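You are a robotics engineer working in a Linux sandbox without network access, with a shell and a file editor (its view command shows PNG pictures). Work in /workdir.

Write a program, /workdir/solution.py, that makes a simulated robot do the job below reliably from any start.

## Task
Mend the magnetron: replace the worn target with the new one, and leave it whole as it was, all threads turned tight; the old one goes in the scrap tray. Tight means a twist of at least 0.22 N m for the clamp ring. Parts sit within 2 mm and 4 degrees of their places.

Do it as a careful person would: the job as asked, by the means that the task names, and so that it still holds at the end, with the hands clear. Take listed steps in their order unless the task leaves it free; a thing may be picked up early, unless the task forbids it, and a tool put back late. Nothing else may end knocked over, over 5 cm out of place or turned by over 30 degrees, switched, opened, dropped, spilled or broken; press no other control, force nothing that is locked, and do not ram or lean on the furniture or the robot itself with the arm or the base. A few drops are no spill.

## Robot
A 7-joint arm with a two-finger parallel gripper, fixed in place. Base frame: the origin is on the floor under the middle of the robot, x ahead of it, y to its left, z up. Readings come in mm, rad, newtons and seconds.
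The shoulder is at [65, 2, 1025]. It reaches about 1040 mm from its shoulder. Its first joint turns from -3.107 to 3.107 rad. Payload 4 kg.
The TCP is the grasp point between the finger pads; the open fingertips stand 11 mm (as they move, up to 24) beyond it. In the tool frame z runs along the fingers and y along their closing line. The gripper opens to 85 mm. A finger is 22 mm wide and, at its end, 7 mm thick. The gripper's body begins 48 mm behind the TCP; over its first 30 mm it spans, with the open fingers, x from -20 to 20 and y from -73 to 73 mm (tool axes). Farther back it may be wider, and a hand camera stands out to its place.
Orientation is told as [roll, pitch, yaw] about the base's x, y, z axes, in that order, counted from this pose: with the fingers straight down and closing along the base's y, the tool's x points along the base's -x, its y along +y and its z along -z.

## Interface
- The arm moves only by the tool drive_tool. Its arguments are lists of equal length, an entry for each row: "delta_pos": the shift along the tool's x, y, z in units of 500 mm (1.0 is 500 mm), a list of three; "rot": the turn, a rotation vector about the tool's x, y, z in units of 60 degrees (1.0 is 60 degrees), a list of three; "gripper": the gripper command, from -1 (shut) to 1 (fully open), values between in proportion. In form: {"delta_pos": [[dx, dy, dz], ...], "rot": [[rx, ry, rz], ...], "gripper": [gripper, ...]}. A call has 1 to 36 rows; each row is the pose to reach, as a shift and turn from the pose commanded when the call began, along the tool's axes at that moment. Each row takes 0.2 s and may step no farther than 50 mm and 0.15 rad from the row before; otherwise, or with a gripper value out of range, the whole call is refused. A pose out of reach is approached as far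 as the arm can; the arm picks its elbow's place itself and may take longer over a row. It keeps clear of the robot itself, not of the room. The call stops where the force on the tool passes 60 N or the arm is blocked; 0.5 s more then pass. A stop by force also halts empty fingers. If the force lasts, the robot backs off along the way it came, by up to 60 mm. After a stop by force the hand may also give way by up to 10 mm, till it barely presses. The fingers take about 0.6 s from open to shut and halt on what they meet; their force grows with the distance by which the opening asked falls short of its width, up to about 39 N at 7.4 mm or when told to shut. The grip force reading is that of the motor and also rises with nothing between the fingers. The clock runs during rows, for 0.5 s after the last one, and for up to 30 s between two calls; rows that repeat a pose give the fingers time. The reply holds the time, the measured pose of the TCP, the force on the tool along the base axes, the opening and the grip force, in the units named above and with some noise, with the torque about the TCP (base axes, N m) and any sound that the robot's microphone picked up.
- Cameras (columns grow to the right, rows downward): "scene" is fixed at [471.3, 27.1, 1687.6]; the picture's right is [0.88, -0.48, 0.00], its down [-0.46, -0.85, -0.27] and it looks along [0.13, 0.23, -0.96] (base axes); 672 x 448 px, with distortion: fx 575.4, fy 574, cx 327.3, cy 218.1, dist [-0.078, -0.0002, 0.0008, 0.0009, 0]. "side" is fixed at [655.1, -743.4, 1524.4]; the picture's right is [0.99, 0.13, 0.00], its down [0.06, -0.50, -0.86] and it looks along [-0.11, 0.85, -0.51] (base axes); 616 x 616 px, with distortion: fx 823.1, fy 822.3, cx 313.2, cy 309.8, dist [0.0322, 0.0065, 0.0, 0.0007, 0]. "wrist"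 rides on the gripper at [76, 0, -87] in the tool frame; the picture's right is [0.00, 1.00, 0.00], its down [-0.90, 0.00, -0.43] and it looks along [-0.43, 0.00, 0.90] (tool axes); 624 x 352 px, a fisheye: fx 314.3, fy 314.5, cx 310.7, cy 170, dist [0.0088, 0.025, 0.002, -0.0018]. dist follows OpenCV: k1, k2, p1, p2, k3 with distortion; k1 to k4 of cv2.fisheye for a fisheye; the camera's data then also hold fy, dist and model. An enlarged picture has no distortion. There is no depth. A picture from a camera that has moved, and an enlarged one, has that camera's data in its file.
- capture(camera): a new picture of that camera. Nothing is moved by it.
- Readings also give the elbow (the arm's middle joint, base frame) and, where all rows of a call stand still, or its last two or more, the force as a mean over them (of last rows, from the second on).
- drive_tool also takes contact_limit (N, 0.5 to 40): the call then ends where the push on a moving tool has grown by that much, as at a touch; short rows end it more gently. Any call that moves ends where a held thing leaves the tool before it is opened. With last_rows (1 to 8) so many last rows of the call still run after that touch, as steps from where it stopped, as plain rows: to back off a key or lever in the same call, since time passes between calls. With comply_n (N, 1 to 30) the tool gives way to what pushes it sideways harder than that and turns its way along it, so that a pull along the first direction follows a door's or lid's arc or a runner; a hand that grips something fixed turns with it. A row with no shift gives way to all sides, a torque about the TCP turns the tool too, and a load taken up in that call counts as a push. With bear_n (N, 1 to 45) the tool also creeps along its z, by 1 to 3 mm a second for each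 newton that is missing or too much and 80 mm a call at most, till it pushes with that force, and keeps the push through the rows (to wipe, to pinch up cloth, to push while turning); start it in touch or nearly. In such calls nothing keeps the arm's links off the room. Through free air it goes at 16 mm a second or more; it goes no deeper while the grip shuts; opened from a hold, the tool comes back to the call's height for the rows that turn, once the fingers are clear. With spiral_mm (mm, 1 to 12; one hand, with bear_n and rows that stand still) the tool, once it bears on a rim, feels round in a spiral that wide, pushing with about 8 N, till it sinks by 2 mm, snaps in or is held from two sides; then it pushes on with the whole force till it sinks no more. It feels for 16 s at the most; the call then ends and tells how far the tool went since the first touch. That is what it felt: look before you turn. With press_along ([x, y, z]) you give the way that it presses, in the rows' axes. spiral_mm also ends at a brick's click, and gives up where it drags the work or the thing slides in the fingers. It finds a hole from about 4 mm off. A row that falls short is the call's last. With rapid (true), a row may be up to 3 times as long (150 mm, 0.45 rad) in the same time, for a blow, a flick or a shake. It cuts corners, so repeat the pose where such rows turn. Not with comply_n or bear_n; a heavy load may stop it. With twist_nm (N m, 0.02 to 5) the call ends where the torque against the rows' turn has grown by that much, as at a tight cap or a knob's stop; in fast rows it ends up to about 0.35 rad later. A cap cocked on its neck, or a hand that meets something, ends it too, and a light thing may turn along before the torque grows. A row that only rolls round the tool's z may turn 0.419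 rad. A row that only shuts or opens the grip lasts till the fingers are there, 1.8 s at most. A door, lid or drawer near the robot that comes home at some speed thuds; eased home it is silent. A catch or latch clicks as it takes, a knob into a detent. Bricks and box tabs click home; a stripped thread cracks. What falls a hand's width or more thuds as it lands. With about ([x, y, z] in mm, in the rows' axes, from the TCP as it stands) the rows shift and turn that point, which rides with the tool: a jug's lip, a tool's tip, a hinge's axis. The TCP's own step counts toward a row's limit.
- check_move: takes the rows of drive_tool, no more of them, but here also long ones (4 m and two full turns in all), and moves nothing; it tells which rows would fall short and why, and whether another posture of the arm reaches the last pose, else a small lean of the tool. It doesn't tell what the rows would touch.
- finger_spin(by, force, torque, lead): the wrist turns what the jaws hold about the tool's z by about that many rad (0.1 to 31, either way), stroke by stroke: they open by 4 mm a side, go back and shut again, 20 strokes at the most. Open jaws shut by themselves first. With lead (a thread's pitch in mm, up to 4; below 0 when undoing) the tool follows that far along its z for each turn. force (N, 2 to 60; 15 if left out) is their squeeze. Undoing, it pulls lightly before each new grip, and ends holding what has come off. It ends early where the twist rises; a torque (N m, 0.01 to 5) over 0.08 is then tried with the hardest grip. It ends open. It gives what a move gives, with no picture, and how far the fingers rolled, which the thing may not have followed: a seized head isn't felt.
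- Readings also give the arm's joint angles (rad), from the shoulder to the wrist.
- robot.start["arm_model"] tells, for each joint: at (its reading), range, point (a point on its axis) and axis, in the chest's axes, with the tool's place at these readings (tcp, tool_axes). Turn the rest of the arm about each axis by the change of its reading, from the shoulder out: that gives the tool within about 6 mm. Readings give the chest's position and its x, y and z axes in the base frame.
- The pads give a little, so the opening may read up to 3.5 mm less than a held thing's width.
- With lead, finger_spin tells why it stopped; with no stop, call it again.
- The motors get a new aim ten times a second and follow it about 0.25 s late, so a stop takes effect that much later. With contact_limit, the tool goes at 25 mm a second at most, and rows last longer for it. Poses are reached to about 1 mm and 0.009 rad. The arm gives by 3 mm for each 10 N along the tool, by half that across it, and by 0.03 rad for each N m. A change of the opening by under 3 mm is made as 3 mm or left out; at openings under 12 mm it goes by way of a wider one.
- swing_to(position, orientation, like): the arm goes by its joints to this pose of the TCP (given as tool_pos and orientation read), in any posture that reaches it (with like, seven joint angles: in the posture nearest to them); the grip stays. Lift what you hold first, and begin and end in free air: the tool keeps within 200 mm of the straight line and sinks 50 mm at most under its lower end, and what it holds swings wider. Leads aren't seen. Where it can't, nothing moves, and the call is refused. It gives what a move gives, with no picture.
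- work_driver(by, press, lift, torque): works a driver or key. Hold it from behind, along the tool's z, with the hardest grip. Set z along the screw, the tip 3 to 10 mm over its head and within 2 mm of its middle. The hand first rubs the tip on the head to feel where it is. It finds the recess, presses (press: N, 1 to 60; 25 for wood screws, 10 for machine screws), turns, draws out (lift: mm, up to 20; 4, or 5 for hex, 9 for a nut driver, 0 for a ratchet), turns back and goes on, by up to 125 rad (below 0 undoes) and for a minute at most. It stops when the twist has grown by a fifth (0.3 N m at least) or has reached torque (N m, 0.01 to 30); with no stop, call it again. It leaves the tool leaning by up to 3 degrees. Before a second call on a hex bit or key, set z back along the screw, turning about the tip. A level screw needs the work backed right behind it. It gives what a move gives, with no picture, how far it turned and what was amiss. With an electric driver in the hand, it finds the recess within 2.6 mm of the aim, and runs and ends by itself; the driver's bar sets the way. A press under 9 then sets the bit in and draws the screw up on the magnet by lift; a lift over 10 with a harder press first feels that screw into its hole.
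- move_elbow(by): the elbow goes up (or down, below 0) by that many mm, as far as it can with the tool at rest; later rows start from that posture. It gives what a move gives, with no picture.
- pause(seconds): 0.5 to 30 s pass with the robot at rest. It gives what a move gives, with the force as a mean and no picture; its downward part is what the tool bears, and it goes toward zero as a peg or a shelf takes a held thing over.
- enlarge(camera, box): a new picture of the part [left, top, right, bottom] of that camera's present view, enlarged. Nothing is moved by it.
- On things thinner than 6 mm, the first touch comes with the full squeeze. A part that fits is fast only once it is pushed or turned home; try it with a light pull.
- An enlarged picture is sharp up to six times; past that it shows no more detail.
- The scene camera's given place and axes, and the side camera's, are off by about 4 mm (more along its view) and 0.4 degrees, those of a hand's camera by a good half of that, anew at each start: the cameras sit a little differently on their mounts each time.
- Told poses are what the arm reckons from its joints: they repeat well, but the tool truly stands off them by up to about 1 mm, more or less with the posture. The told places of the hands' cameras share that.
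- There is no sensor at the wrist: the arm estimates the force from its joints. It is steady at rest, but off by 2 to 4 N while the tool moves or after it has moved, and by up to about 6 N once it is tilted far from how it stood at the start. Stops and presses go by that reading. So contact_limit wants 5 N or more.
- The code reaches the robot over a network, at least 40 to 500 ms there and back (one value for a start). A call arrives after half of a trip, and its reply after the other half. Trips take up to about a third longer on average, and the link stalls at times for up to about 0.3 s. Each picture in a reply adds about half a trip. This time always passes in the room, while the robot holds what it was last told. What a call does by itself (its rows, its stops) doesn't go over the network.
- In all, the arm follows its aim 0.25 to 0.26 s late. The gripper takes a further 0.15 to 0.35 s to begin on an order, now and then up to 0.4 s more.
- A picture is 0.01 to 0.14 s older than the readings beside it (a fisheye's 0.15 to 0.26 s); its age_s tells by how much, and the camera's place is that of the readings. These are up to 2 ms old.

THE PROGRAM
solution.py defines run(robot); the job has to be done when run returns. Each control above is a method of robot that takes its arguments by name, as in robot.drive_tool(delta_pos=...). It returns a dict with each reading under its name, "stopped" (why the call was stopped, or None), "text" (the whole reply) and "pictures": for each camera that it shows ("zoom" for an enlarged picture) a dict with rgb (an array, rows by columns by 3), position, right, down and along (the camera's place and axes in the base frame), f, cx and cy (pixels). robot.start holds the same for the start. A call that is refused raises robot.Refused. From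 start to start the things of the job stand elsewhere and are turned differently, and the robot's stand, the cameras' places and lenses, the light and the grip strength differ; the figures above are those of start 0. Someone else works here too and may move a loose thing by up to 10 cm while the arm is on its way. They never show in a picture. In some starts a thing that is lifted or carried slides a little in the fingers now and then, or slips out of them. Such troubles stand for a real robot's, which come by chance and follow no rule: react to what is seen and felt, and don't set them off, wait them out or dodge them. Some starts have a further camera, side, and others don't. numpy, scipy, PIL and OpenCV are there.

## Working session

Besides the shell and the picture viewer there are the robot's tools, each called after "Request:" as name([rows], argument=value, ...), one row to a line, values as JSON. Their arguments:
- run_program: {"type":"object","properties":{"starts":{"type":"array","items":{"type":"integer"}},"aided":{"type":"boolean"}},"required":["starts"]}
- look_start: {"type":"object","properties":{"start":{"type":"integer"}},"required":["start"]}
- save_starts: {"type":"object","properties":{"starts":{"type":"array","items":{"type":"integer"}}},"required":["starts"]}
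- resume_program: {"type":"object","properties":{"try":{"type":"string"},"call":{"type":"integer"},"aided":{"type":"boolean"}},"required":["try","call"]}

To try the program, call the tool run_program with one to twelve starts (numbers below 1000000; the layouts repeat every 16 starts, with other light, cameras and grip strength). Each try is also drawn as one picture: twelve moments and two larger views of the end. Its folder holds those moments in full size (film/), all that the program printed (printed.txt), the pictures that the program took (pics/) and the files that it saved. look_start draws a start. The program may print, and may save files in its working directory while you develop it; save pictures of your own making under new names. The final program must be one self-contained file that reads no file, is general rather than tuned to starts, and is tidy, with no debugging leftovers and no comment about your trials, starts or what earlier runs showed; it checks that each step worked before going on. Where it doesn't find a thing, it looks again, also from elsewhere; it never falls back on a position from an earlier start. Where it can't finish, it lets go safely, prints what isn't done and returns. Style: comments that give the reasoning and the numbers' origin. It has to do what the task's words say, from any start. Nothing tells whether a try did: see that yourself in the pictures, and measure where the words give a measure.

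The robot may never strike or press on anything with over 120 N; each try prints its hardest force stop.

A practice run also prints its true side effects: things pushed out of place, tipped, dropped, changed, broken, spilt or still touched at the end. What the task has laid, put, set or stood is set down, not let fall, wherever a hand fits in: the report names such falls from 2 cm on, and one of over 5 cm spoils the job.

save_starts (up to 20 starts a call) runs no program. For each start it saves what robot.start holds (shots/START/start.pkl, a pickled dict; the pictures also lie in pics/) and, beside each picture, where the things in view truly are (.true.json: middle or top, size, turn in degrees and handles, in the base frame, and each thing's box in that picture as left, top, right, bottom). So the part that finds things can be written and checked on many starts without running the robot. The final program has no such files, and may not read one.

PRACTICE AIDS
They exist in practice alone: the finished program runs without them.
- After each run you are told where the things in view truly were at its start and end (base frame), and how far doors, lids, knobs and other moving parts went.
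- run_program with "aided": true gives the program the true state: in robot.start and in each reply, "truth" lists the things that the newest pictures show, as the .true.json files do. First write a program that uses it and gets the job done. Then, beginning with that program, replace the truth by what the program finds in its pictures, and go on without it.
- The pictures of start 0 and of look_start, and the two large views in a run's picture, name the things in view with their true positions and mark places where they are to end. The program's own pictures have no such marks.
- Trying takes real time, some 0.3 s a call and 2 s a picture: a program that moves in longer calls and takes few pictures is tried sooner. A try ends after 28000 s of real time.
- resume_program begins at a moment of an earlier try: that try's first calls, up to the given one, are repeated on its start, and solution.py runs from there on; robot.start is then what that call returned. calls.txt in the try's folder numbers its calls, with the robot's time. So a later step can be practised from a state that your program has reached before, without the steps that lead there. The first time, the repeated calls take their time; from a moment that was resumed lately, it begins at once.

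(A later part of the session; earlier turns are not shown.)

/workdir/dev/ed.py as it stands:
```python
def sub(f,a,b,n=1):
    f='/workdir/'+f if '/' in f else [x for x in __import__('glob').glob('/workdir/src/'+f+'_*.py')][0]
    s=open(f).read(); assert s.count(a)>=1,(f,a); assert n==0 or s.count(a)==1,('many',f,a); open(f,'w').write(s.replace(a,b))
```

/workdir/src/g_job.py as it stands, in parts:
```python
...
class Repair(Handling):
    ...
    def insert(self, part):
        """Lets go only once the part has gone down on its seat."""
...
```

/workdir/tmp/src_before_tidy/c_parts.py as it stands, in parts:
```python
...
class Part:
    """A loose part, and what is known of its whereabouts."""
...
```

```bash
cd /workdir && cat src/f_find.py
```

```text
# ---------------------------------------------------------------------------------------------
# Getting about, and finding things
# ---------------------------------------------------------------------------------------------

LOOK_HEIGHT = 155       # of the TCP over the bench for a look: the open fingers are then 30 mm over the magnetron
HIGH = 1045             # over this height the fingers pass over a leaflet that stands on the bench
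SIDES = (-np.pi / 2, -3 * np.pi / 2)        # yaws from the arm's bearing that put the camera to its left and right
SURE = 0.5              # a fit on the right thing finds 0.6 to 0.9 of its edges, one on anything else a third
UPRIGHT, AT_HEIGHT = np.diag([0, 0, 0, 1e7, 1e7, 1e7]), np.diag([0, 0, 1e5, 0, 0, 0])      # ways to hold a fit


def fit_magnetron(view, near):
    """In one view, within 50 mm of a place. Its size in the picture tells how far off it is."""
    layers = [(UP, plan_grid(near + UP * up, 50).reshape(-1, 3)) for up in range(-45, 46, 15)]
    results = [fit(WHOLE, *guess, [view], 2.5, UPRIGHT) for guess in search(WHOLE, [view], layers)]
    return max(results, key=lambda result: result[2])


class Workplace:
    """The arm, the cameras, the map and the parts."""

    def __init__(self, robot):
        self.arm = Arm(robot)
        self.cameras = Cameras(robot, self.arm)
        self.parts = make_parts()
        self.cover, self.shield, self.ring, self.worn, self.new = self.parts
        self.bench = self.base = self.rest = self.first_scene = None
        self.held = self.in_hand = None     # a part, and its foot and axis in the tool's frame

    def known(self, but=None):
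        """The poses of the magnetron's body and of the parts that are at rest in a known place."""
        resting = [part for part in self.parts if part.foot is not None and part not in (but, self.held)]
        return [(BODY, self.base, UP)] + [part.pose for part in resting]

    def seat(self, part):
        return self.base + UP * part.seat

    def on_seat(self, part, play):
        """Within the task's 2 mm and 4 degrees of its place, and no more than so far over it."""
        off = part.foot - self.seat(part)
        return np.hypot(*off[:2]) < 2 and -2.5 < off[2] < play and angle(part.axis, UP) < 0.07

    # -- Ways

    def load(self):
        """Points of the hand and of what it holds, in the tool's frame."""
        points = hand_points(self.arm.gap if self.held else self.arm.opening)
        if self.held:
            points = np.concatenate([points, self.in_hand[0] + self.held.solid.surface(self.in_hand[1], 16)])
        return points

    def route(self, pos, axes, clearance, over):
        """Up and across to so far over a pose; None if the arm can't go so, or not down from there. The hand keeps
        9 mm over all that is in the way, and a load 15 mm, since that may slide down in the fingers."""
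        arm, points = self.arm, self.load()
        for laps in (0, 1, -1):
            way = sweep(arm.aim, (pos, axes), 12, laps)
            top = (15 if self.held else 9) + max(p[2] + clearance.lack(p + points @ r.T) for p, r in [arm.aim] + way)
            ends = [(np.array([*p[:2], max(p[2], top)]), r) for p, r in (arm.aim, (pos + UP * over, axes))]
            legs = [sweep(arm.aim, ends[0], 7 if self.held else 15), sweep(*ends, 20 if self.held else 35, laps)]
            if arm.can_follow(legs[0][-1:] + legs[1] + sweep(ends[1], (pos, axes), 40), clearance):
                return legs
        return None

    def travel(self, poses, clearance, over=0, unwound=False):
        """Goes over the first of these poses that the arm can get to, and gives that one."""
        poses = list(itertools.islice(poses, 60))
        for pos, axes in poses:
            legs = self.route(pos, axes, clearance, over)
            if legs:
                if np.linalg.norm(legs[0][-1][0] - self.arm.aim[0]) > 2:
                    self.arm.move(legs[0])
                self.arm.move(sweep(self.arm.aim, legs[1][0], 35)[:-1] + legs[1])
                return pos, axes
        if not poses:
            raise Trouble("there is no room for the hand")
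        if unwound:
            raise Trouble("the arm finds no way there")
        self.unwind(clearance)
        return self.travel(poses, clearance, over, True)

    def unwind(self, clearance):
        """Leaning can leave the wrist so that no straight way leads on. High up, the arm can swing out of that."""
        arm = self.arm
        self.rise(clearance)
        pos = arm.within_reach(arm.within_reach([*arm.pos[:2], HIGH + 80]), arm.axes)
        arm.follow(sweep(arm.aim, (pos, arm.aim[1]), 12))
        if arm.pos[2] < HIGH:
            raise Trouble("the arm doesn't get up high enough to swing")
        arm.swing(pos, arm.bearing(pos) + SIDES[0])

    def lower(self, pos):
        """Through what should be free air, but slowly and by feel."""
        if self.arm.feel(pos, force=10, step=5):
            raise Trouble("something is in the hand's way")

    def clearance(self, margin=8, lifted=None):
        return Clearance(self.bench, self.bench.heights(self.known(lifted), lifted and lifted.pose), margin)

    def hover(self, point, yaw, height=LOOK_HEIGHT):
        """Takes the open hand over a point, or as near to that as it reaches, at a yaw from the arm's bearing."""
        arm, clearance = self.arm, self.clearance()
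        axes = turn(UP * (arm.bearing(point) + yaw)) @ DOWN
        back = unit([*(arm.shoulder - point)[:2], 0])
        if arm.opening < 85:
            self.rise(clearance)
            arm.fingers(85)
        poses = [(np.array([*point[:2], self.base[2] + height]) + back * short, axes) for short in range(0, 200, 15)]
        pos, _ = self.travel((pose for pose in poses if arm.reaches(*pose)
                              and clearance.lack(pose[0] + self.load() @ axes.T) < 0), clearance)
        if np.linalg.norm(arm.aim[0] - pos) > 2:
            arm.line(pos, step=15)
        arm.raise_elbow()

    def rise(self, clearance):
        """Straight up, till the hand is clear of all that is under it."""
        arm = self.arm
        lack = 12 + clearance.lack(arm.pos + self.load() @ arm.axes.T)
        if lack > 0:
            arm.line(arm.aim[0] + UP * min(lack, 120))

    def stand_back(self):
        """Out of the scene camera's view of the bench."""
        if self.arm.pos[2] < HIGH - 30 or angle(self.arm.axes[:, 2], -UP) > 0.3:
            self.hover(self.rest + 0.4 * (self.base - self.rest), SIDES[0], HIGH - self.base[2])
        self.arm.swing(self.rest, self.arm.bearing(self.rest) + SIDES[0])

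    # -- The magnetron

    def beside(self, bearing):
        """High up and near the robot, 300 mm from its shoulder."""
        return np.array([*(self.arm.shoulder[:2] + 300 * np.array([np.cos(bearing), np.sin(bearing)])), HIGH + 45])

    def red_discs(self, view):
        """Places that look like the cover. A leaflet shows it too, so those with wood all round come first."""
        grid = plan_grid(np.array([*self.arm.shoulder[:2], BENCH + WHOLE.height - 12]), 860)
        rgb, seen = view.colours(grid)
        score = blobs(looks_like("red", rgb, view.wood) & seen, 26)
        ring, spots = 115 * np.array(directions(np.pi / 2, 0.1)[-63:]), []
        for cell in peaks(score, 0.3, 60):
            foot = np.array([*grid[cell][:2], BENCH])
            rgb, seen = view.colours((foot + ring)[None])
            red, blue = tint(rgb[seen]).T
            if seen.sum() > 10:     # paper is all but grey, and wood is brown
                spots.append((score[cell] + 3 * min(np.median(red - blue), 0.45), foot))
        return [foot for _, foot in sorted(spots, key=lambda spot: -spot[0])]

    def check_magnetron(self, foot):
        """From high over it, since a picture of it may be on something tall."""
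        arm, views = self.arm, []
        pos = arm.within_reach([*foot[:2], HIGH + 40])
        arm.swing(pos, arm.bearing(pos) + SIDES[0])
        arm.fingers(85)
        arm.line(pos - UP * 40, step=20)
        for roll in (0, np.pi):
            arm.roll(roll)
            arm.move([arm.aim])
            views.append((self.cameras.close(foot + UP * 70, 110), self.cameras.wide()))
        close, wide = zip(*views)
        # Till the mount is known the views disagree by some mm, to opposite sides; so each is fitted by itself,
        # and fewer of its edges are asked for.
        feet, _, found = zip(*[fit_magnetron(view, foot) for view in close])
        return (np.mean(feet, 0), wide) if min(found) > SURE - 0.15 else None

    def find_magnetron(self):
        """In the scene picture, if need be with the arm out of the way, and else with the hand camera."""
        arm, cameras, tried = self.arm, self.cameras, []
        ahead = arm.bearing(cameras.scene_aim)
        for turn_by in (None, -0.8, 0.0, 0.8):
            with contextlib.suppress(Trouble, arm.robot.Refused):       # a place that the arm can't get to
                views = []
                if turn_by is not None:
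                    arm.swing(self.beside(ahead + turn_by), ahead + turn_by + SIDES[0])
                    views.append(cameras.wide())
                for view in [cameras.scene()] + views:
                    for foot in self.red_discs(view)[:1 if turn_by is None else 2]:
                        if all(np.linalg.norm(foot - other) > 25 for other in tried):
                            tried.append(foot)
                            found = self.check_magnetron(foot)
                            if found:
                                return found
        raise Trouble("I don't see it")

    def measure_wood(self, camera, views):
        """Most of what lies just outside the magnetron's plate is bare bench, so the median is the wood's tint."""
        ring = (self.bench.out > 95) & (self.bench.out < 150)
        shown = [view.colours(self.bench.grid) for view in views]
        self.cameras.wood[camera] = np.median(np.concatenate([tint(rgb[seen & ring]) for rgb, seen in shown]), 0)
        for view in views:
            view.wood = self.cameras.wood[camera]

    def calibrate(self):
        """The hand camera's mount from four sides of the magnetron, and then the bench's height by a touch."""
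        arm, cameras, shots, wide = self.arm, self.cameras, [], []
        for yaw in (-5.5, -3.9, -2.35, -0.8):
            self.hover(self.base, yaw, LOOK_HEIGHT + 5)
            shots.append((cameras.close(self.base + UP * 80, 60), arm.axes))
            wide.append(cameras.wide())
        base, shift, twist = fit_mount(WHOLE, [fit_magnetron(view, self.base)[0] for view, _ in shots], shots)
        if fit(WHOLE, base, UP, [view for view, _ in shots], 0.3, UPRIGHT)[2] < SURE:
            raise Trouble("the magnetron doesn't look as it should")
        self.bench.update(wide, self.known())
        self.hover(base, SIDES[0], LOOK_HEIGHT + 5)
        arm.fingers(0)
        top = base + UP * (WHOLE.height + fingertip(0))
        if not arm.feel(top - UP * 18, force=6, step=2):
            raise Trouble("I don't feel the cover's knob where I see it")
        higher = arm.pos[2] - top[2]
        arm.line(top + UP * 25)
        cameras.shift += shift - UP * higher        # the tool's z points down
        cameras.twist += twist
        return base + UP * higher

    def set_base(self, base):
        """The magnetron is still whole, so its place gives that of every part but the new target."""
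        self.base = base
        if self.bench is None:
            self.bench = Bench(base, self.arm.shoulder[:2])
        self.bench.move_to(base)
        for part in (self.cover, self.shield, self.ring, self.worn):
            part.foot, part.axis = self.seat(part), UP

    def survey(self):
        """Finds the magnetron, calibrates both cameras on it and maps the bench round it."""
        arm, cameras = self.arm, self.cameras
        base, wide = self.find_magnetron()
        self.set_base(base)
        self.measure_wood("wrist", wide)
        self.bench.update(wide, self.known())
        self.set_base(self.calibrate())
        self.bench.find_plate()
        # The arm rests on the side on which the scene camera isn't.
        bearing = arm.bearing(self.base)
        side = np.sign(np.sin(bearing - arm.bearing(cameras.scene_eye))) or 1
        self.rest = self.beside(bearing + 0.9 * side)
        self.stand_back()
        view = cameras.scene()
        cameras.scene_shift += self.base - fit(WHOLE, self.base, UP, [view], 2.5, UPRIGHT + AT_HEIGHT)[0]
        self.first_scene = cameras.scene()
        self.measure_wood("scene", [self.first_scene])
        self.bench.fill_in(self.first_scene, self.known())
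        return True

    # -- Loose parts

    def judge(self, part, foot, axis, found, views):
        """How sure it is that the part lies so: its edges have to be there, its colours, and room for it."""
        points, known = foot + part.solid.surface(axis, 24), self.known(part)
        if points[:, 2].min() < self.base[2] - 3.5:
            return 0.0
        if any(solid.contains(points + 2.5 * UP - at, its_axis).mean() > 0.15 for solid, at, its_axis in known):
            return 0.0
        up = (points - foot) @ axis
        out = np.linalg.norm(points - foot - up[:, None] * axis, axis=1)
        usual, own, face = [], [], []
        for view in views:
            rgb, seen = view.colours(points[None])
            for solid, at, its_axis in known + [(part.solid, foot, axis)]:
                seen &= solid.in_sight(points - at, its_axis, view.eye - at)
            usual.extend(looks_like(part.colours, rgb, view.wood)[seen])
            own.extend(looks_like(part.own, rgb, view.wood)[seen])
            if abs(unit(view.eye - foot) @ axis) > 0.5:     # at a flat angle, metal mirrors its surroundings
                for height, inner, outer, colours in part.faces:
                    on_face = (abs(up - height) < 0.5) & (out >= inner) & (out <= outer)
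                    face.extend(looks_like(colours, rgb, view.wood)[seen & on_face])
        return found * (np.mean(usual or 0) > 0.7 and np.mean(own or 0) > 0.1 and np.mean(face or 1) > 0.55)

    def lay_flat(self, part, foot, axis, found, views):
        """The close edges of a thin part leave its tilt unsure by a few degrees, so flat is taken if it fits too."""
        flat = UP * np.sign(axis[2])
        if found > SURE / 2 and angle(axis, flat) < 0.14:
            at = foot + (axis - flat) * part.solid.height / 2
            result = fit(part.solid, at, flat, views, 0.9, UPRIGHT, self.known(part))
            if result[2] > found - 0.1:
                return result
        return foot, axis, found

    def pin_down(self, part, guesses, views):
        """Fits the part from each guess, and takes the best pose if that is beyond doubt."""
        def rated(guess, slack):
            result = self.lay_flat(part, *fit(part.solid, *guess, views, slack, known=self.known(part)), views)
            return self.judge(part, *result, views), *result[:2]

        results = [rated(guess, 2.5) for guess in guesses]
        sure, foot, axis = max(results, key=lambda result: result[0])
        if sure > SURE - 0.15:
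            # Its edges lie side by side, so a fit can catch on the wrong one; and upside down it looks much the same.
            belt = np.mean(part.solid.belt)
            rivals = [(0, -axis), (2, axis), (-2, axis)]
            rivals += [(0, unit(axis + k * way)) for way in across(axis) for k in (0.12, -0.12)]
            results += [rated((foot + axis * (belt + up) - other * belt, other), 1.5) for up, other in rivals]
            sure, foot, axis = max(results, key=lambda result: result[0])
        if sure > SURE:
            part.foot, part.axis = foot, axis
        return sure > SURE

    def trials(self, part, spot, most):
        """Poses near a spot that lean by up to so much: on the bench or on something low, and on the magnetron."""
        layers = [(spot, 46, 0)]
        if np.linalg.norm((spot - self.base)[:2]) < 75:
            layers += [(self.base, 30, low) for low in range(25, part.seat + 50, 25)]
        for middle, half, low in layers:
            places = plan_grid(np.array([*middle[:2], self.base[2]]), half).reshape(-1, 1, 3)
            places = (places + UP * np.arange(low, low + 25, 2)[:, None]).reshape(-1, 3)
            yield [(axis, places - [*axis[:2] * part.solid.height / 2, part.solid.lowest(axis)])
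                   for axis in directions(most, 0.25)]

    def examine(self, part, spot, again=True):
        """Looks at a spot from two sides for the part: where it should be, then upright, then in any pose."""
        close, wide, guesses = [], [], [(part.foot, part.axis)] if part.foot is not None else []
        for yaw in sorted(SIDES, key=lambda side: abs(side + np.pi - self.arm.joints[6])):
            self.hover(spot, yaw)
            close.append(self.cameras.close(spot, 75))
            wide.append(self.cameras.wide())
        found = bool(guesses) and np.linalg.norm(part.middle - spot) < 10 and self.pin_down(part, guesses, close)
        for most in (0.5, np.pi):
            if not found:
                found = self.pin_down(part, [pose for trials in self.trials(part, spot, most)
                                             for pose in search(part.solid, close, trials, self.known(part))], close)
        self.bench.update(wide, self.known(None if found else part))
        if found and again and np.linalg.norm((part.middle - spot)[:2]) > 25:       # near the pictures' edge
            return self.examine(part, part.middle, False)
        return found

    def sightings(self, part, near):
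        """Spots where the part may lie, the likeliest first: what has its colour, or has changed since the start."""
        bench, known = self.bench, self.known(part)
        self.stand_back()
        views = [self.cameras.scene()]
        for yaw in SIDES:
            self.hover(self.base, yaw, 270)
            views.append(self.cameras.wide())
        bench.update(views[1:], known)
        shown = [bench.shown(view, part.solid.height / 2, known[1:]) for view in views]
        weight, in_tray = 0, bench.beyond_tray(bench.grid) < 10
        for view, (rgb, seen) in zip(views, shown):
            own = looks_like(part.own, rgb, view.wood) & ~(in_tray & looks_like("orange", rgb, view.wood))
            weight = weight + seen * np.maximum(own, 0.6 * looks_like("glare", rgb, view.wood))
        weight = weight / np.maximum(sum(seen for _, seen in shown), 1)
        (now, seen), (then, seen_then) = shown[0], bench.shown(self.first_scene, part.solid.height / 2, [])
        change = np.log(now + 8.0) - np.log(then + 8.0)
        change = np.abs(change - np.median(change[seen & seen_then], 0)).max(-1)
        weight = weight + 0.7 * ((change > 0.12) & seen & seen_then & (bench.out > 30))
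        score = blobs(weight, part.solid.radius) - np.linalg.norm(bench.grid - near, axis=-1) / 1000
        # Pictures on a leaflet have no wood near them.
        score[(ndimage.distance_transform_edt(~bench.wood & (bench.beyond_tray(bench.grid) > 0)) * CELL > 45)
              & (bench.out > 90)] -= 0.5
        return [bench.grid[cell] + UP * part.solid.height / 2 for cell in peaks(score, -0.25, 70)]

    def locate(self, part):
        """Where it was last, and if it isn't there, all over the bench."""
        near = self.base if part.foot is None else part.middle
        if part.foot is not None and self.examine(part, near):
            return True
        part.foot = None
        for spot in self.sightings(part, near)[:6] + [self.base + UP * 60]:
            with contextlib.suppress(Trouble):      # a spot that the arm can't get over
                if self.examine(part, spot):
                    return True
        raise Trouble(f"I can't find the {part.name}")
```

```bash
cd /workdir && cat src/g_job.py
```

```text
# ---------------------------------------------------------------------------------------------
# Taking and setting down
# ---------------------------------------------------------------------------------------------

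SPINS = [turn(UP * a) for a in np.radians(np.arange(0, 360, 15))]
SPARE = 13      # the fingers open so much wider than a part: 6.5 mm a side, for looks that are good to 2 mm
LEAN = 1.1      # of the hand at the most; beyond that, the wrist comes too near the bench


def pitched(pitch):
    """The tool's axes, leant about its closing line so that the camera goes up."""
    return turn([0, pitch, 0]) @ DOWN


def lean_cost(lean):
    """It grows with the square, so that a turn is shared between taking a part and setting it down."""
    return 16 * lean**2


def release_tilts(part):
    """Costs and tilts to let a part go at: so small that it falls on its foot, or else flat on its side or its top."""
    tilts = [*np.arange(0, part.topples - 0.08, np.pi / 36), np.pi / 2, np.pi]
    return [(25 * tilt + 30 * (tilt > part.topples), sign * tilt) for tilt in tilts for sign in (1, -1)]


def straight_grips(part):
    """Grips from above, in the part's frame (closing along y): cost, the TCP and the tool's axes. The fingers'
    lowest corner keeps its height however they lean."""
    for pitch in np.radians([0, 8, -8, 16, -16, 24, -24, 32, -32]):
        axes = pitched(pitch)
        tips = UP * (part.tips + 11 * abs(np.sin(pitch)))
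        yield 25 * abs(pitch), tips - axes[:, 2] * fingertip(part.width), axes


def turning_grips(part):
    """Grips on the widest wall from any side, for a part that lies. The hand can only lean so far, and has to stay
    clear of the bench; the nearer to upright that lets the part be set down, the better is the grip."""
    solid, length = part.solid, np.ptp(part.solid.belt)
    line, width = UP * np.linspace(*solid.belt, 21)[:, None], 2 * solid.radius
    tip, hand = fingertip(width), np.concatenate([hand_points(width), hand_points(width + SPARE)])
    costs, tilts = np.transpose(release_tilts(part))
    ups = np.column_stack([-np.sin(tilts), 0 * tilts, np.cos(tilts)])       # at each tilt, in the part's frame
    floors = np.array([solid.lowest(up) for up in ups]) + 1.5
    pitches = np.radians(np.arange(-175, 181, 5))
    for pitch, at, aside, depth in itertools.product(pitches, line[4:17:3], (0, 7, -7, 9.5, -9.5), (1.5, 5, 12)):
        axes = pitched(pitch)
        pos = at - axes @ [aside, 0, tip - depth]
        x, _, z = ((line - pos) @ axes).T
        share = np.mean((abs(x) < 10.5) & (z < tip - 0.5) & (z > tip - 35))      # of the wall that the pads cover
        if share > min(0.6, 12 / length):
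            leans = np.arccos(np.cos(pitch + tilts))
            possible = (leans < LEAN) & (((pos + hand @ axes.T) @ ups.T).min(0) > floors)
            if possible.any():
                yield (costs + lean_cost(leans))[possible].min() + 15 * (1 - share), pos, axes


class Handling(Workplace):

    def ranked(self, poses, width, lifted=None):
        """Of poses (cost, TCP, axes) with the fingers on something that wide, the best one for each way of holding
        the hand, in order. The hand needs 2 mm of room; 9 mm are better, and so are little lean and little roll."""
        arm, tight, roomy = self.arm, self.clearance(2, lifted), self.clearance(9, lifted)
        hand, kept = np.concatenate([hand_points(width), hand_points(width + SPARE)]), {}
        for cost, pos, axes in sorted(poses, key=lambda pose: pose[0]):
            lean, last = np.arccos(min(-axes[2, 2], 1)), arm.last_joint(pos, np.arctan2(-axes[0, 1], axes[1, 1]))
            cost += lean_cost(lean) + 0.5 * abs(last - arm.joints[6]) + 20 * max(abs(last) - 2.3, 0)
            key = tuple(np.round(axes.ravel(), 1))
            best = kept.get(key, [np.inf])[0]
            if cost < best and lean < LEAN and arm.reaches(pos, axes):
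                points = pos + hand @ axes.T
                if tight.lack(points) < -0.8:
                    cost += np.clip(roomy.lack(points), 0, 12)
                    if cost < best:
                        kept[key] = cost, pos, axes
        return [entry[1:] for entry in sorted(kept.values(), key=lambda entry: entry[0])]

    def grip_poses(self, part, grips, width):
        """The grips at every spin about the part's axis; on a tilted part, two spins lay the closing line level."""
        level = unit(np.cross(UP, part.axis) + 1e-6 * across(part.axis)[0])
        spins = [np.column_stack([np.cross(level, part.axis), level, part.axis]) @ spin for spin in SPINS]
        poses = [(cost, part.foot + spin @ pos, spin @ axes) for cost, pos, axes in grips
                 for spin in spins if -spin[2] @ axes[:, 2] > np.cos(LEAN)]
        return self.ranked(poses, width, part)

    def reach_round(self, part):
        """Puts the open fingers round a part; gives the width there, and whether it is a grip to fit it with."""
        arm, seated = self.arm, self.on_seat(part, part.play)
        if seated:      # the magnetron's axis is known better than one look tells it
            part.foot, part.axis = np.array([*self.base[:2], max(part.foot[2], self.seat(part)[2])]), UP
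        clearance, over = self.clearance(), part.solid.height - part.tips + 12
        width = part.width
        poses = self.grip_poses(part, straight_grips(part), width)
        straight = any(self.route(*pose, clearance, over) for pose in poses[:60])
        if not straight:
            width = 2 * part.solid.radius
            poses = self.grip_poses(part, turning_grips(part), width)
        pos, axes = self.travel(poses, clearance, over)
        arm.fingers(width + SPARE)
        # The way in runs along the pads, and begins with the fingers 12 mm over the part.
        way = unit(UP - axes[:, 1] * axes[2, 1])
        top = (part.foot + part.solid.surface(part.axis))[:, 2].max()
        start = pos + way * (top + 12 - (pos + hand_points(width + SPARE) @ axes.T)[:, 2].min()) / way[2]
        arm.line([*start[:2], max(start[2], arm.aim[0][2])])
        self.lower(start)
        arm.settle(start, axes)
        # A last look, in case it has been moved meanwhile. One view tells depth and tilt less well than two did.
        foot, _, found = fit(*part.pose, [self.cameras.close(part.middle, 50)], 1.5,
                             np.diag([0, 0, 300, 1e5, 1e5, 1e5]), self.known(part))
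        if found < SURE - 0.1 or np.linalg.norm(foot - part.foot) > 3:
            raise Trouble(f"the {part.name} isn't where it was")
        if not seated:
            pos, part.foot = pos + foot - part.foot, foot
        self.lower(pos + way)
        arm.settle(pos, axes)
        return width, straight

    def take_hold(self, part, width):
        """Grips the part, and notes how it lies in the hand."""
        arm = self.arm
        foot, axis = arm.axes.T @ (part.foot - arm.pos), arm.axes.T @ part.axis
        part.put = False
        arm.grip(width)
        self.held, self.in_hand = part, (foot * [1, 0, 1], unit(axis * [1, 0, 1]))      # the pads centre it

    def pull_out(self):
        """Slowly, for the push fits. They take up to 40 N, under which the arm gives by up to 28 mm."""
        if all(self.arm.strain(up) > 3 for up in (14, 9, 9, 9)):
            self.arm.strain(-41)
            self.held = None
            raise Trouble("it doesn't come off")

    def held_pose(self):
        return self.arm.pos + self.arm.axes @ self.in_hand[0], self.arm.axes @ self.in_hand[1]

    def look_in_hand(self):
        """The part may have slid or swung between the pads; says whether it has, by much."""
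        arm, part = self.arm, self.held
        foot, axis = self.held_pose()
        view = self.cameras.close(foot + axis * part.solid.height / 2 - 5 * UP, 52)
        best = fit(part.solid, foot, axis, [view], 1.5)
        if best[2] < 0.65 or np.linalg.norm(best[0] - foot) > 2:
            middle, (x, y, z) = foot + axis * part.solid.height / 2, arm.axes.T
            places = np.array([middle + a * x + b * z for a in range(-10, 11) for b in range(-6, 22)])
            axes = [turn(y * swing) @ axis for swing in np.arange(-0.6, 0.61, 0.1)]
            guesses = search(part.solid, [view], [(a, places - a * part.solid.height / 2) for a in axes], count=3)
            results = [best] + [fit(part.solid, *guess, [view], 1.5) for guess in guesses]
            best = max(results, key=lambda result: result[2])
        if best[2] > SURE:
            self.in_hand = arm.axes.T @ (best[0] - arm.pos), arm.axes.T @ best[1]
        return best[2] > SURE and (np.linalg.norm(best[0] - foot) > 4 or angle(best[1], axis) > 0.12)

    def let_go(self):
        """Opens the fingers and takes them straight out, along the pads."""
        arm, part = self.arm, self.held
        part.foot, part.axis = self.held_pose()
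        self.held = None
        arm.fingers(arm.gap + SPARE)
        way = unit(UP - arm.axes[:, 1] * arm.axes[2, 1])
        arm.line(arm.aim[0] + way * (part.solid.height + 15))

    def carry(self, spot, tilts):
        """Takes the held part over a spot, and gives the place of the TCP at which it would touch down there. tilts
        are pairs of a cost and a tilt about the closing line."""
        arm, solid = self.arm, self.held.solid
        foot, axis = self.in_hand
        poses, pitch = [], np.arctan2(-axis[0], -axis[2])
        for (cost, tilt), spin in itertools.product(tilts, SPINS):
            axes = spin @ pitched(pitch + tilt)
            axes = turn(swing_between(axes @ axis, spin @ [np.sin(tilt), 0, np.cos(tilt)])) @ axes
            up = axes @ axis
            pos = spot - [*up[:2] * solid.height / 2, solid.lowest(up)] - axes @ foot
            poses.append((cost, pos + UP * 3, axes))
        # The fingers come within a few mm of the post, which the map is too coarse to tell: so 3 higher and 4 wider.
        return self.travel(self.ranked(poses, arm.held_width + 4), self.clearance(), 8)[0] - UP * 3

    def set_down(self, find_spot, tilts):
        """find_spot gives the point to set the held part on. It is asked again after a look from just over that
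        point, since the tray may have been moved, or something put in the way."""
        arm, spot = self.arm, find_spot(None)
        for _ in range(5):
            pos = self.carry(spot, tilts)
            if self.look_in_hand():
                continue
            self.bench.update([self.wide_with_load()], self.known())
            spot, before = find_spot(spot), spot
            if np.linalg.norm(spot - before) < 8 and arm.pos[2] > pos[2] + 35:
                arm.line(pos + UP * 25, step=12)
                self.bench.update([self.wide_with_load()], self.known())
                spot = find_spot(spot)
            if np.linalg.norm(spot - before) < 8:
                if not arm.feel(pos - UP * 16):
                    raise Trouble("I feel nothing under it")
                return self.let_go()
        raise Trouble("it doesn't come to rest")

    def wide_with_load(self):
        """A view in which the held part is masked out, lest it be mapped as something on the bench."""
        view, (foot, axis) = self.cameras.wide(), self.held_pose()
        for wall in self.held.solid.wall_points(axis):
            view.outline(foot + 1.1 * wall, view.hidden)
        return view

    def free_spot(self, chosen=None):
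        """Bare wood near the magnetron. The open fingers need 50 mm from a part's middle, and their links more; a
        part that isn't upright needs room for a leaning hand."""
        bench, out = self.bench, np.linalg.norm((self.bench.grid - self.arm.shoulder)[..., :2], axis=-1)
        heights = bench.heights(self.known())
        room = ndimage.distance_transform_edt(abs(heights - self.base[2]) < 4) * CELL
        for part in self.parts:
            if part.foot is not None and part is not self.held:
                room = np.minimum(room, np.linalg.norm((bench.grid - part.middle)[..., :2], axis=-1) - 45)
        if chosen is not None and room[bench.cells(chosen)] > 45:
            return chosen
        need, farthest = (62, 660) if self.held_pose()[1][2] > 0.8 else (85, 580)
        cost = bench.out + 4 * np.maximum(need - room, 0) + 2 * np.maximum(out - farthest + 40, 0)
        cost[(out < 300) | (out > 680) | (room < 36)] = np.inf
        if np.isinf(cost.min()):
            raise Trouble("I see no room on the bench")
        return bench.grid[np.unravel_index(cost.argmin(), cost.shape)]

    def tray_spot(self, _chosen=None):
        if self.bench.tray is None:
            raise Trouble("the scrap tray isn't where it was")
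        return self.bench.tray[0]


# ---------------------------------------------------------------------------------------------
# The job
# ---------------------------------------------------------------------------------------------

PITCH = 1 / (2 * np.pi)     # of the ring's thread, in mm for each rad; it is on by three turns
STROKE = 4.2                # of the hand's roll, about the middle of the last joint's 6.1 rad
TIGHT = 0.22                # N m, as the task asks
GOES = 12                   # at each step: it takes up to three, and two or three more for each mishap


class Repair(Handling):

    def persist(self, name, go):
        """Has one go after another, till one says that the step is done."""
        for _ in range(GOES):
            try:
                if go():
                    return
            except (Trouble, self.arm.robot.Refused) as trouble:
                print(f"{name}: {trouble}")
                with contextlib.suppress(Trouble, self.arm.robot.Refused):
                    self.recover()
        raise Stuck(f"I can't {name}")

    def recover(self):
        """Empties the hand and takes it clear. What it holds is set down on free bench, or else right where it is."""
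        arm, part = self.arm, self.held
        ways = [lambda: self.set_down(self.free_spot, release_tilts(part)),
                lambda: arm.feel(np.array([*arm.aim[0][:2], self.base[2]])) and self.let_go()]
        for way in ways:
            if arm.held_width and self.held:
                with contextlib.suppress(Trouble, arm.robot.Refused):
                    way()
        if self.held:
            # It has slipped. It is likeliest to be right under the hand, once it has come to rest.
            self.held, part.axis = None, UP
            part.foot = np.array([*self.held_pose()[0][:2], self.base[2]])
            if np.linalg.norm(part.foot - self.base) < 12:
                part.foot = self.seat(part)
            arm.fingers(part.width + SPARE)
            arm.take(arm.robot.pause(seconds=3))
        elif arm.opening == 0:
            arm.fingers(arm.gap + SPARE)
        arm.line(arm.aim[0] + UP * np.clip(BENCH + LOOK_HEIGHT - arm.pos[2], 0, 40))

    def pick(self, part):
        """Says whether the part is now held so that it can be fitted. Else it has been stood up, to be taken anew."""
        width, straight = self.reach_round(part)
        self.take_hold(part, width)
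        self.pull_out()
        self.look_in_hand()
        if not straight and part is not self.worn:
            self.set_down(self.free_spot, release_tilts(part))
            return False
        return True

    # -- Taking apart

    def park(self, part):
        """Done when a look shows it where the hand has stood it, off the plate. Else it is taken, or taken again."""
        self.locate(part)
        if part.put and np.linalg.norm((part.foot - self.base)[:2]) > 80:
            return True
        if part is self.ring and self.on_seat(part, part.play):
            self.unscrew(part)
        elif not self.pick(part):
            return False
        self.set_down(self.free_spot, [(0, 0.0)])
        part.put = True
        return False

    def scrap(self, part):
        """Done when a look shows it well inside the tray and under the rim."""
        self.locate(part)
        if self.bench.tray is None:
            self.find_tray()
        if part.put and self.bench.beyond_tray(part.middle) < -12 and part.middle[2] < self.base[2] + TRAY_RIM:
            return True
        self.pick(part)
        # Any way up will do, and the hand may lean to reach the tray.
        flat = 0 if self.held_pose()[1][2] > 0 else np.pi
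        tilts = np.radians([0, 10, -10, 20, -20, 30, -30, 50, -50, 70, -70])
        self.set_down(self.tray_spot, [(20 * abs(tilt), flat + tilt) for tilt in tilts])
        part.put = True
        return False

    def find_tray(self):
        """In the scene picture, and else with the hand camera, from one side after another."""
        self.stand_back()
        self.bench.find_tray([self.cameras.scene()], self.known())
        for yaw in (*SIDES, -np.pi, -0.7):
            if self.bench.tray is None:
                self.hover(self.base, yaw, 270)
                self.bench.update([self.cameras.wide()], self.known())
        self.tray_spot()

    def straddle(self, part, joint, gap, tips):
        """Puts the fingers, so far open and so far down the part, on the magnetron's axis."""
        arm = self.arm
        self.hover(self.base, joint - np.pi)
        arm.fingers(gap)
        pos = np.array([*self.base[:2], part.foot[2] + tips + fingertip(min(gap, part.width))])
        axes = arm.aim[1]
        self.lower(pos + UP * 2)
        arm.settle(pos, axes)

    def unscrew(self, ring):
        """Turns the ring under a steady pull of about 10 N, which takes it off as the thread runs out."""
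        arm = self.arm
        self.straddle(ring, -STROKE / 2, ring.width + SPARE, ring.tips)
        for _ in range(8):      # three turns take five strokes
            self.take_hold(ring, ring.width)
            arm.strain(3.5)
            for _ in range(3):
                arm.roll(-STROKE / 3, advance=-STROKE / 3 * PITCH)
                if arm.aim[0][2] - arm.pos[2] < 1.3:
                    return self.pull_out()
            arm.strain(-3.5)
            ring.foot, self.held = self.held_pose()[0], None
            arm.fingers(ring.width + SPARE)
            arm.roll(STROKE)
        raise Trouble("it doesn't come off its thread")

    # -- Putting together

    def insert(self, part):
        """Lets go only once the part has gone down on its seat."""
        arm, seat = self.arm, self.seat(part)
        arm.heard = ""
        for _ in range(4):
            self.carry(seat, [(0, 0.0)])
            if self.look_in_hand():
                continue
            foot, axis = self.in_hand
            axes = turn(swing_between(arm.aim[1] @ axis, UP)) @ arm.aim[1]
            home = seat - axes @ foot
            arm.settle(np.array([*home[:2], arm.aim[0][2]]), axes)
            arm.feel(arm.aim[0] - UP * (arm.pos[2] - home[2] + 10), step=3)
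            if arm.pos[2] - home[2] > part.play - 0.5:
                arm.bear(8, 10, spiral_mm=3)
            if arm.pos[2] - home[2] < part.play - 0.5:
                return self.let_go()
            self.pull_out()
        raise Trouble("it doesn't go on its seat")

    def press(self, part):
        """The fingertips bear on the part's top face. A push fit takes up to 45 N, more than a grip would hold."""
        arm, face, gap = self.arm, part.solid.belt[1], 2 * part.solid.radius - 19
        self.straddle(part, 0.0, gap, face + 6)
        if not arm.feel(arm.aim[0] - UP * 20):
            raise Trouble("I don't feel it")
        for force in (20, 33, 45):
            arm.bear(force, 10)
            if "snap" in arm.heard:
                break
        home = "snap" in arm.heard or arm.pos[2] < self.seat(part)[2] + face + fingertip(gap) + 0.6
        arm.strain(10)
        return home

    def tighten(self, ring):
        """Screws the ring down stroke by stroke; says whether it holds the twist, over the drag of turning it."""
        arm, turned, drag = self.arm, 0.0, []
        self.straddle(ring, STROKE / 2, ring.width + SPARE, ring.tips)
        for _ in range(8):
            arm.grip(ring.width)
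            arm.strain(-2)      # about 4 N, so that the thread takes
            stroke = 0.0
            while stroke < STROKE - 0.1:
                before, by = arm.axes, min(STROKE / 3, STROKE - stroke)
                # A stop comes a quarter of a second late, so the last part of the three turns goes slowly.
                stopped = arm.roll(by, 0.13 if turned + stroke + by < 5.6 * np.pi else 0.05, by * PITCH, twist_nm=0.35)
                stroke += max(angle(before[:, 0], arm.axes[:, 0]), 0.05)
                if not stopped:
                    drag.append(arm.readings["torque"][2])
                    continue
                # On its seat the twist grows by about 0.1 N m with each of these steps, and the fingers slip at 1 N m.
                # A reading is off by up to 0.25 N m, so the mean of three has to show twice what is asked.
                twists = []
                while len(twists) < 3 or len(twists) < 9 and np.mean(twists[-3:]) > 0.1:
                    arm.roll(0.035)
                    stroke += 0.035
                    twists.append(arm.readings["torque"][2] - np.median(drag or [0]))
                    if len(twists) > 2 and np.mean(twists[-3:]) > 2 * TIGHT:
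                        turns = (turned + stroke) / (2 * np.pi)
                        print(f"the ring holds {np.mean(twists[-3:]):.2f} N m after {turns:.1f} turns")
                        arm.fingers(ring.width + SPARE)
                        arm.line(arm.aim[0] + UP * 35)
                        return True
            arm.strain(2)
            arm.fingers(ring.width + SPARE)
            arm.roll(-stroke)
            turned += stroke
        arm.line(arm.aim[0] + UP * 35)
        return False

    def refit(self, part, fasten):
        """Done when it has been fastened and a look shows it in its place. Else does the next thing it needs."""
        self.locate(part)
        if self.on_seat(part, 2) and (part.fast or fasten is None):
            return True
        if fasten and self.on_seat(part, part.play) and not part.fast:
            part.fast = fasten(part)
            part.foot, part.axis = self.seat(part), UP
            return False
        if part is self.ring and part.fast and self.on_seat(part, part.play):      # tight, but high: it is cocked
            self.unscrew(part)
        elif not self.pick(part):
            return False
        part.fast = False
        self.insert(part)
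        return False

    def steps(self):
        """The order is that of the stack: each part covers the next."""
        cover, shield, ring, worn, new = self.parts
        return [("find the magnetron", self.survey),
                ("find the new target", lambda: self.locate(new)),
                ("take the dust cover off", lambda: self.park(cover)),
                ("take the shield off", lambda: self.park(shield)),
                ("unscrew the clamp ring", lambda: self.park(ring)),
                ("put the worn target in the scrap tray", lambda: self.scrap(worn)),
                ("fit the new target", lambda: self.refit(new, None)),
                ("screw the clamp ring tight", lambda: self.refit(ring, self.tighten)),
                ("press the shield on", lambda: self.refit(shield, self.press)),
                ("press the dust cover on", lambda: self.refit(cover, self.press)),
                ("see that the worn target is still in the tray", lambda: self.scrap(worn))]


def run(robot):
    """A step that fails has emptied the hand, so all that is left to do then is to say so and to stand back."""
    repair = Repair(robot)
    steps = repair.steps()
    try:
        while steps:
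            repair.persist(*steps[0])
            print("done:", steps.pop(0)[0])
    except Stuck as reason:
        print(f"{reason}. Not done: " + "; ".join(name for name, _ in steps))
    if repair.rest is not None:
        with contextlib.suppress(Trouble, robot.Refused):
            repair.stand_back()
```

```bash
cd /workdir && cat tmp/d10.py; cat tmp/q.py; cat dev/ds.py; cat build.sh
```

```text
import sys; sys.path.insert(0,'dev')
from ds import *
import collections
T=collections.defaultdict(list); t0=time.time()
for c in cases(sys.argv[1]):
    W,part,V=setup(c)
    if len(V)<2: continue
    if c['run'].endswith('023_start11') and c['n'] in (575,708): c['truth']['shield']=dict(centre=[303,261,767.5],tilt=180)
    best={}
    for x in c['cands'][:12]:
        r=W.lay_flat(part,*fit(part.solid,*x,V,0.9,known=W.known(part)),V); s=W.judge(part,*r,V); L=label(c,part,*r[:2])
        if s>best.get(L,(0,))[0]: best[L]=(round(s,2),c['n'],round(np.degrees(angle(r[1],UP))))
    for L,b in best.items(): T[part.name,L].append(b)
for k in sorted(T,key=str): print(k,len(T[k]),sorted(T[k],reverse=k[1]!='ok')[:6])
print(time.time()-t0)
import sys,json; sys.path.insert(0,'dev')
from rp import *
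np.set_printoptions(precision=2,suppress=True,linewidth=200)
g=replay('runs/030_start2002',70); W=g['W']; wood=W.cameras.wood['wrist']; print('wood',wood)
g2={}
for f in sorted(glob.glob('src/[a-z]_*.py')): exec(compile(open(f).read(),f,'exec'),g2)
d='runs/029_start2002/pics/'; UP=g['UP']
def view(n):
    j=json.load(open(d+n+'_zoom.json')); j['rgb']=cv2.imread(d+n+'_zoom.png')[:,:,::-1]; return g2['View'](j,wood)
part=g2['make_parts']()[4]
for pair in (('408','412'),('431','435'),('438','443'),('517','521')):
    V=[view(n) for n in pair]
    feet=g2['plan_grid'](np.array([440,680,754.]),120).reshape(-1,3)
    best=max((g2['fit'](part.solid,*gs,V,2.5) for gs in g2['search'](part.solid,V,[(-UP,feet)])),key=lambda r:r[2])
    foot,axis,found=best; print(pair,foot,axis,round(found,2))
    t=np.linspace(0,6.28,40)[:,None]; u,v=g2['across'](axis)
    P=np.concatenate([foot+6*axis+r*(np.cos(t)*u+np.sin(t)*v) for r in (9,13,17)])
    for w in V:
        rgb,seen=w.colours(P[None]); rgb=rgb[seen]
        print('    rgb',np.percentile(rgb,[10,50,90],axis=0).astype(int).tolist(),'tint',np.median(g2['tint'](rgb)-wood,0),{m:round(float(g2['looks_like'](m,rgb,wood).mean()),2) for m in 'orange glare wood yellow'.split()})
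import numpy as np, cv2, pickle, sys, glob, time
sys.path.insert(0,'/workdir/dev')
from rp import overlay, tile
for f in sorted(glob.glob('/workdir/src/[a-z]_*.py')): exec(compile(open(f).read(),f,'exec'))
np.set_printoptions(precision=2,suppress=True,linewidth=200)
def cases(pat=''):
    for f in sorted(glob.glob('/workdir/tmp/ds/'+pat+'*.pkl')):
        for c in pickle.load(open(f,'rb')): yield c
PARTS=make_parts()
def setup(c):
    W=Workplace.__new__(Workplace); W.parts=PARTS; W.base=c['base']; W.held=None
    for p in W.parts: p.foot,p.axis=c['poses'][p.name]
    V=[]
    for v in c['views']:
        w=View(dict(rgb=cv2.imdecode(v['png'],1),position=v['eye'],right=v['axes'][0],down=v['axes'][1],along=v['axes'][2],f=v['f'][0],fy=v['f'][1],cx=v['middle'][0],cy=v['middle'][1]),v['wood']); w.hidden=cv2.imdecode(v['hid'],0); V.append(w)
    return W,next(p for p in W.parts if p.name==c['part']),V
def label(c,part,foot,axis):
    t=c['truth'].get(part.name)
    if not t: return None
    d=np.linalg.norm(foot+axis*part.solid.height/2-t['centre']); a=abs(np.degrees(angle(axis,UP))-t['tilt'])
    return 'ok' if d<3 and a<8 else 'near' if d<15 else 'far'
#!/bin/bash
# build.sh [dev [chaos-seed]]
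cd /workdir; cat src/[a-z]_*.py > solution.py
[ "$1" = dev ] && sed "s/^CHAOS = 0/CHAOS = ${2:-0}/" dev/hooks.py >> solution.py
python3 -c "
import ast;ast.parse(open('solution.py').read())" && wc -l solution.py; python3 -m pyflakes solution.py 2>/dev/null | head
```

```bash
cd /workdir && python3 tmp/d10.py 02 2>&1 | tail -20; python3 tmp/q.py 2>&1 | tail -20
```

```text
('clamp ring', 'near') 8 [(np.float64(0.37), 417, 10), (np.float64(0.35), 377, 180), (np.float64(0.35), 200, 180), (np.float64(0.34), 424, 180), (np.float64(0.33), 282, 180), (np.float64(0.25), 251, 179)]
('clamp ring', 'ok') 30 [(np.float64(0.57), 395, 0), (np.float64(0.64), 129, 0), (np.float64(0.66), 454, 0), (np.float64(0.67), 342, 0), (np.float64(0.67), 386, 0), (np.float64(0.69), 186, 0)]
('dust cover', 'far') 1 [(np.float64(0.24), 587, 23)]
('dust cover', 'near') 8 [(np.float64(0.61), 619, 0), (np.float64(0.61), 604, 0), (np.float64(0.6), 634, 0), (np.float64(0.59), 652, 0), (np.float64(0.59), 587, 0), (np.float64(0.38), 729, 180)]
('dust cover', 'ok') 28 [(np.float64(0.65), 503, 0), (np.float64(0.67), 534, 0), (np.float64(0.68), 60, 0), (np.float64(0.69), 58, 0), (np.float64(0.69), 634, 180), (np.float64(0.69), 729, 0)]
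('new target', 'far') 1 [(np.float64(0.21), 51, 109)]
('new target', 'near') 2 [(np.float64(0.59), 53, 14), (np.float64(0.54), 336, 165)]
('new target', 'ok') 17 [(np.float64(0.71), 274, 16), (np.float64(0.72), 301, 0), (np.float64(0.74), 53, 21), (np.float64(0.74), 244, 0), (np.float64(0.74), 257, 21), (np.float64(0.74), 272, 0)]
('shield', 'far') 9 [(np.float64(0.45), 685, 90), (np.float64(0.3), 894, 99), (np.float64(0.29), 878, 99), (np.float64(0.29), 845, 98), (np.float64(0.29), 830, 98), (np.float64(0.28), 861, 99)]
('shield', 'near') 14 [(np.float64(0.48), 150, 180), (np.float64(0.47), 536, 180), (np.float64(0.46), 94, 180), (np.float64(0.45), 516, 180), (np.float64(0.44), 125, 180), (np.float64(0.43), 97, 180)]
('shield', 'ok') 31 [(np.float64(0.59), 611, 90), (np.float64(0.6), 575, 180), (np.float64(0.61), 708, 180), (np.float64(0.62), 738, 90), (np.float64(0.65), 129, 0), (np.float64(0.67), 393, 0)]
('worn target', 'far') 1 [(np.float64(0.2), 221, 7)]
('worn target', 'ok') 12 [(np.float64(0.89), 194, 0), (np.float64(0.9), 237, 0), (np.float64(0.9), 237, 0), (np.float64(0.91), 205, 0), (np.float64(0.91), 235, 0), (np.float64(0.91), 250, 0)]
84.44587683677673
end
wood [ 0.15 -0.33]
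('408', '412') [404.24 719.11 747.81] [ 0.01  0.02 -1.  ] 0.86
    rgb [[217, 135, 75], [237, 156, 93], [243, 182, 120]] tint [ 0.25 -0.18] {'orange': 0.68, 'glare': 0.0, 'wood': 0.05, 'yellow': 0.0}
    rgb [[227, 146, 84], [237, 166, 103], [238, 186, 127]] tint [ 0.2  -0.13] {'orange': 0.5, 'glare': 0.0, 'wood': 0.14, 'yellow': 0.0}
('431', '435') [403.58 719.53 748.03] [ 0.    0.02 -1.  ] 0.87
    rgb [[168, 99, 54], [187, 111, 61], [212, 129, 71]] tint [ 0.35 -0.25] {'orange': 1.0, 'glare': 0.0, 'wood': 0.0, 'yellow': 0.0}
    rgb [[226, 163, 104], [227, 185, 130], [228, 206, 156]] tint [ 0.05 -0.02] {'orange': 0.03, 'glare': 0.0, 'wood': 0.61, 'yellow': 0.0}
('438', '443') [403.13 719.88 747.66] [ 0.01  0.02 -1.  ] 0.81
    rgb [[254, 196, 129], [255, 221, 159], [255, 245, 190]] tint [-0.02  0.  ] {'orange': 0.0, 'glare': 0.57, 'wood': 0.36, 'yellow': 0.0}
    rgb [[170, 99, 53], [182, 107, 58], [201, 120, 66]] tint [ 0.36 -0.25] {'orange': 1.0, 'glare': 0.0, 'wood': 0.0, 'yellow': 0.0}
('517', '521') [403.59 719.69 747.77] [ 0.01  0.02 -1.  ] 0.84
    rgb [[157, 92, 49], [174, 104, 57], [197, 120, 66]] tint [ 0.35 -0.25] {'orange': 1.0, 'glare': 0.0, 'wood': 0.0, 'yellow': 0.0}
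    rgb [[232, 169, 109], [232, 191, 135], [233, 211, 160]] tint [ 0.04 -0.01] {'orange': 0.01, 'glare': 0.05, 'wood': 0.63, 'yellow': 0.0}
```

```bash
cd /workdir && cat > tmp/e1.py <<'EOF'
import sys; sys.path.insert(0,'dev')
from ed import sub
sub('b','''             "glare": glare}
    return''','''             "glare": glare}
    # Metal that mirrors a lamp fills the camera's range, which takes the colour out of it.
    tests["washed"] = (rgb.max(-1) > 200) & ~tests["yellow"] & ~tests["orange"]
    return''')
sub('c','''    copper = (6, 7, 18, "orange glare")
    return [Part("dust cover", cover, 90, 4.5, 20, 10.5, 1.43, "red", "red", []),
            Part("shield", shield, 40, 5.5, 57, 27, 0.75, "grey wood glare dark", "grey glare",
                 [(55, 20, 28, "grey glare")]),
            Part("clamp ring", ring, 64, 5.5, 48, 3.5, 1.08, "yellow orange glare wood dark", "yellow",
                 [(22.8, 17.5, 23.5, "yellow glare")]),
            Part("worn target", worn, 70, 2, 38, 7.5, 1.38, "yellow orange glare grey dark", "yellow orange",
                 [(14, 6, 14.5, "dark grey"), copper]),
            Part("new target", new, 70, 2, 38, 7.5, 1.38, "yellow orange glare dark", "yellow orange",
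                 [(14, 0, 18, "yellow glare"), copper])]''','''    copper = (6, 7, 18, "orange washed")
    return [Part("dust cover", cover, 90, 4.5, 20, 10.5, 1.43, "red washed", "red", []),
            Part("shield", shield, 40, 5.5, 57, 27, 0.75, "grey wood washed dark", "grey glare",
                 [(55, 20, 28, "grey washed")]),
            Part("clamp ring", ring, 64, 5.5, 48, 3.5, 1.08, "yellow orange washed wood dark", "yellow",
                 [(22.8, 17.5, 23.5, "yellow washed")]),
            Part("worn target", worn, 70, 2, 38, 7.5, 1.38, "yellow orange washed grey dark", "yellow orange",
                 [(14, 6, 14.5, "dark grey"), copper]),
            Part("new target", new, 70, 2, 38, 7.5, 1.38, "yellow orange washed dark", "yellow orange",
                 [(14, 0, 18, "yellow washed"), copper])]''')
EOF
python3 tmp/e1.py && python3 tmp/d10.py 02 2>&1 | sed 's/np.float64//g' | tail -20; sed -i "s/'orange glare wood yellow'/'orange washed glare wood yellow'/" tmp/q.py; python3 tmp/q.py | tail -13
```

```text
('clamp ring', 'near') 8 [((0.37), 417, 10), ((0.35), 377, 180), ((0.35), 200, 180), ((0.34), 424, 180), ((0.33), 282, 180), ((0.25), 251, 179)]
('clamp ring', 'ok') 30 [((0.57), 395, 0), ((0.64), 129, 0), ((0.66), 454, 0), ((0.67), 342, 0), ((0.67), 386, 0), ((0.69), 186, 0)]
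('dust cover', 'far') 1 [((0.24), 587, 23)]
('dust cover', 'near') 8 [((0.61), 619, 0), ((0.61), 604, 0), ((0.6), 634, 0), ((0.59), 652, 0), ((0.59), 587, 0), ((0.38), 729, 180)]
('dust cover', 'ok') 28 [((0.65), 503, 0), ((0.67), 534, 0), ((0.68), 60, 0), ((0.69), 58, 0), ((0.69), 634, 180), ((0.69), 729, 0)]
('new target', 'far') 1 [((0.21), 51, 109)]
('new target', 'near') 1 [((0.59), 53, 14)]
('new target', 'ok') 17 [((0.71), 274, 16), ((0.72), 301, 0), ((0.74), 53, 21), ((0.74), 244, 0), ((0.74), 257, 21), ((0.74), 272, 0)]
('shield', 'far') 9 [((0.45), 685, 90), ((0.3), 894, 99), ((0.29), 878, 99), ((0.29), 845, 98), ((0.29), 830, 98), ((0.28), 861, 99)]
('shield', 'near') 14 [((0.48), 150, 180), ((0.47), 536, 180), ((0.46), 94, 180), ((0.45), 516, 180), ((0.44), 125, 180), ((0.43), 97, 180)]
('shield', 'ok') 31 [((0.59), 611, 90), ((0.6), 575, 180), ((0.61), 708, 180), ((0.62), 738, 90), ((0.65), 129, 0), ((0.67), 393, 0)]
('worn target', 'far') 1 [((0.2), 221, 7)]
('worn target', 'ok') 12 [((0.89), 194, 0), ((0.9), 237, 0), ((0.9), 237, 0), ((0.91), 205, 0), ((0.91), 235, 0), ((0.91), 250, 0)]
91.63854885101318
wood [ 0.15 -0.33]
('408', '412') [404.24 719.11 747.81] [ 0.01  0.02 -1.  ] 0.86
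    rgb [[217, 135, 75], [237, 156, 93], [243, 182, 120]] tint [ 0.25 -0.18] {'orange': 0.68, 'washed': 0.33, 'glare': 0.0, 'wood': 0.05, 'yellow': 0.0}
    rgb [[227, 146, 84], [237, 166, 103], [238, 186, 127]] tint [ 0.2  -0.13] {'orange': 0.5, 'washed': 0.5, 'glare': 0.0, 'wood': 0.14, 'yellow': 0.0}
('431', '435') [403.58 719.53 748.03] [ 0.    0.02 -1.  ] 0.87
    rgb [[168, 99, 54], [187, 111, 61], [212, 129, 71]] tint [ 0.35 -0.25] {'orange': 1.0, 'washed': 0.0, 'glare': 0.0, 'wood': 0.0, 'yellow': 0.0}
    rgb [[226, 163, 104], [227, 185, 130], [228, 206, 156]] tint [ 0.05 -0.02] {'orange': 0.03, 'washed': 0.97, 'glare': 0.0, 'wood': 0.61, 'yellow': 0.0}
('438', '443') [403.13 719.88 747.66] [ 0.01  0.02 -1.  ] 0.81
    rgb [[254, 196, 129], [255, 221, 159], [255, 245, 190]] tint [-0.02  0.  ] {'orange': 0.0, 'washed': 1.0, 'glare': 0.57, 'wood': 0.36, 'yellow': 0.0}
    rgb [[170, 99, 53], [182, 107, 58], [201, 120, 66]] tint [ 0.36 -0.25] {'orange': 1.0, 'washed': 0.0, 'glare': 0.0, 'wood': 0.0, 'yellow': 0.0}
('517', '521') [403.59 719.69 747.77] [ 0.01  0.02 -1.  ] 0.84
    rgb [[157, 92, 49], [174, 104, 57], [197, 120, 66]] tint [ 0.35 -0.25] {'orange': 1.0, 'washed': 0.0, 'glare': 0.0, 'wood': 0.0, 'yellow': 0.0}
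    rgb [[232, 169, 109], [232, 191, 135], [233, 211, 160]] tint [ 0.04 -0.01] {'orange': 0.01, 'washed': 0.99, 'glare': 0.05, 'wood': 0.63, 'yellow': 0.0}
```

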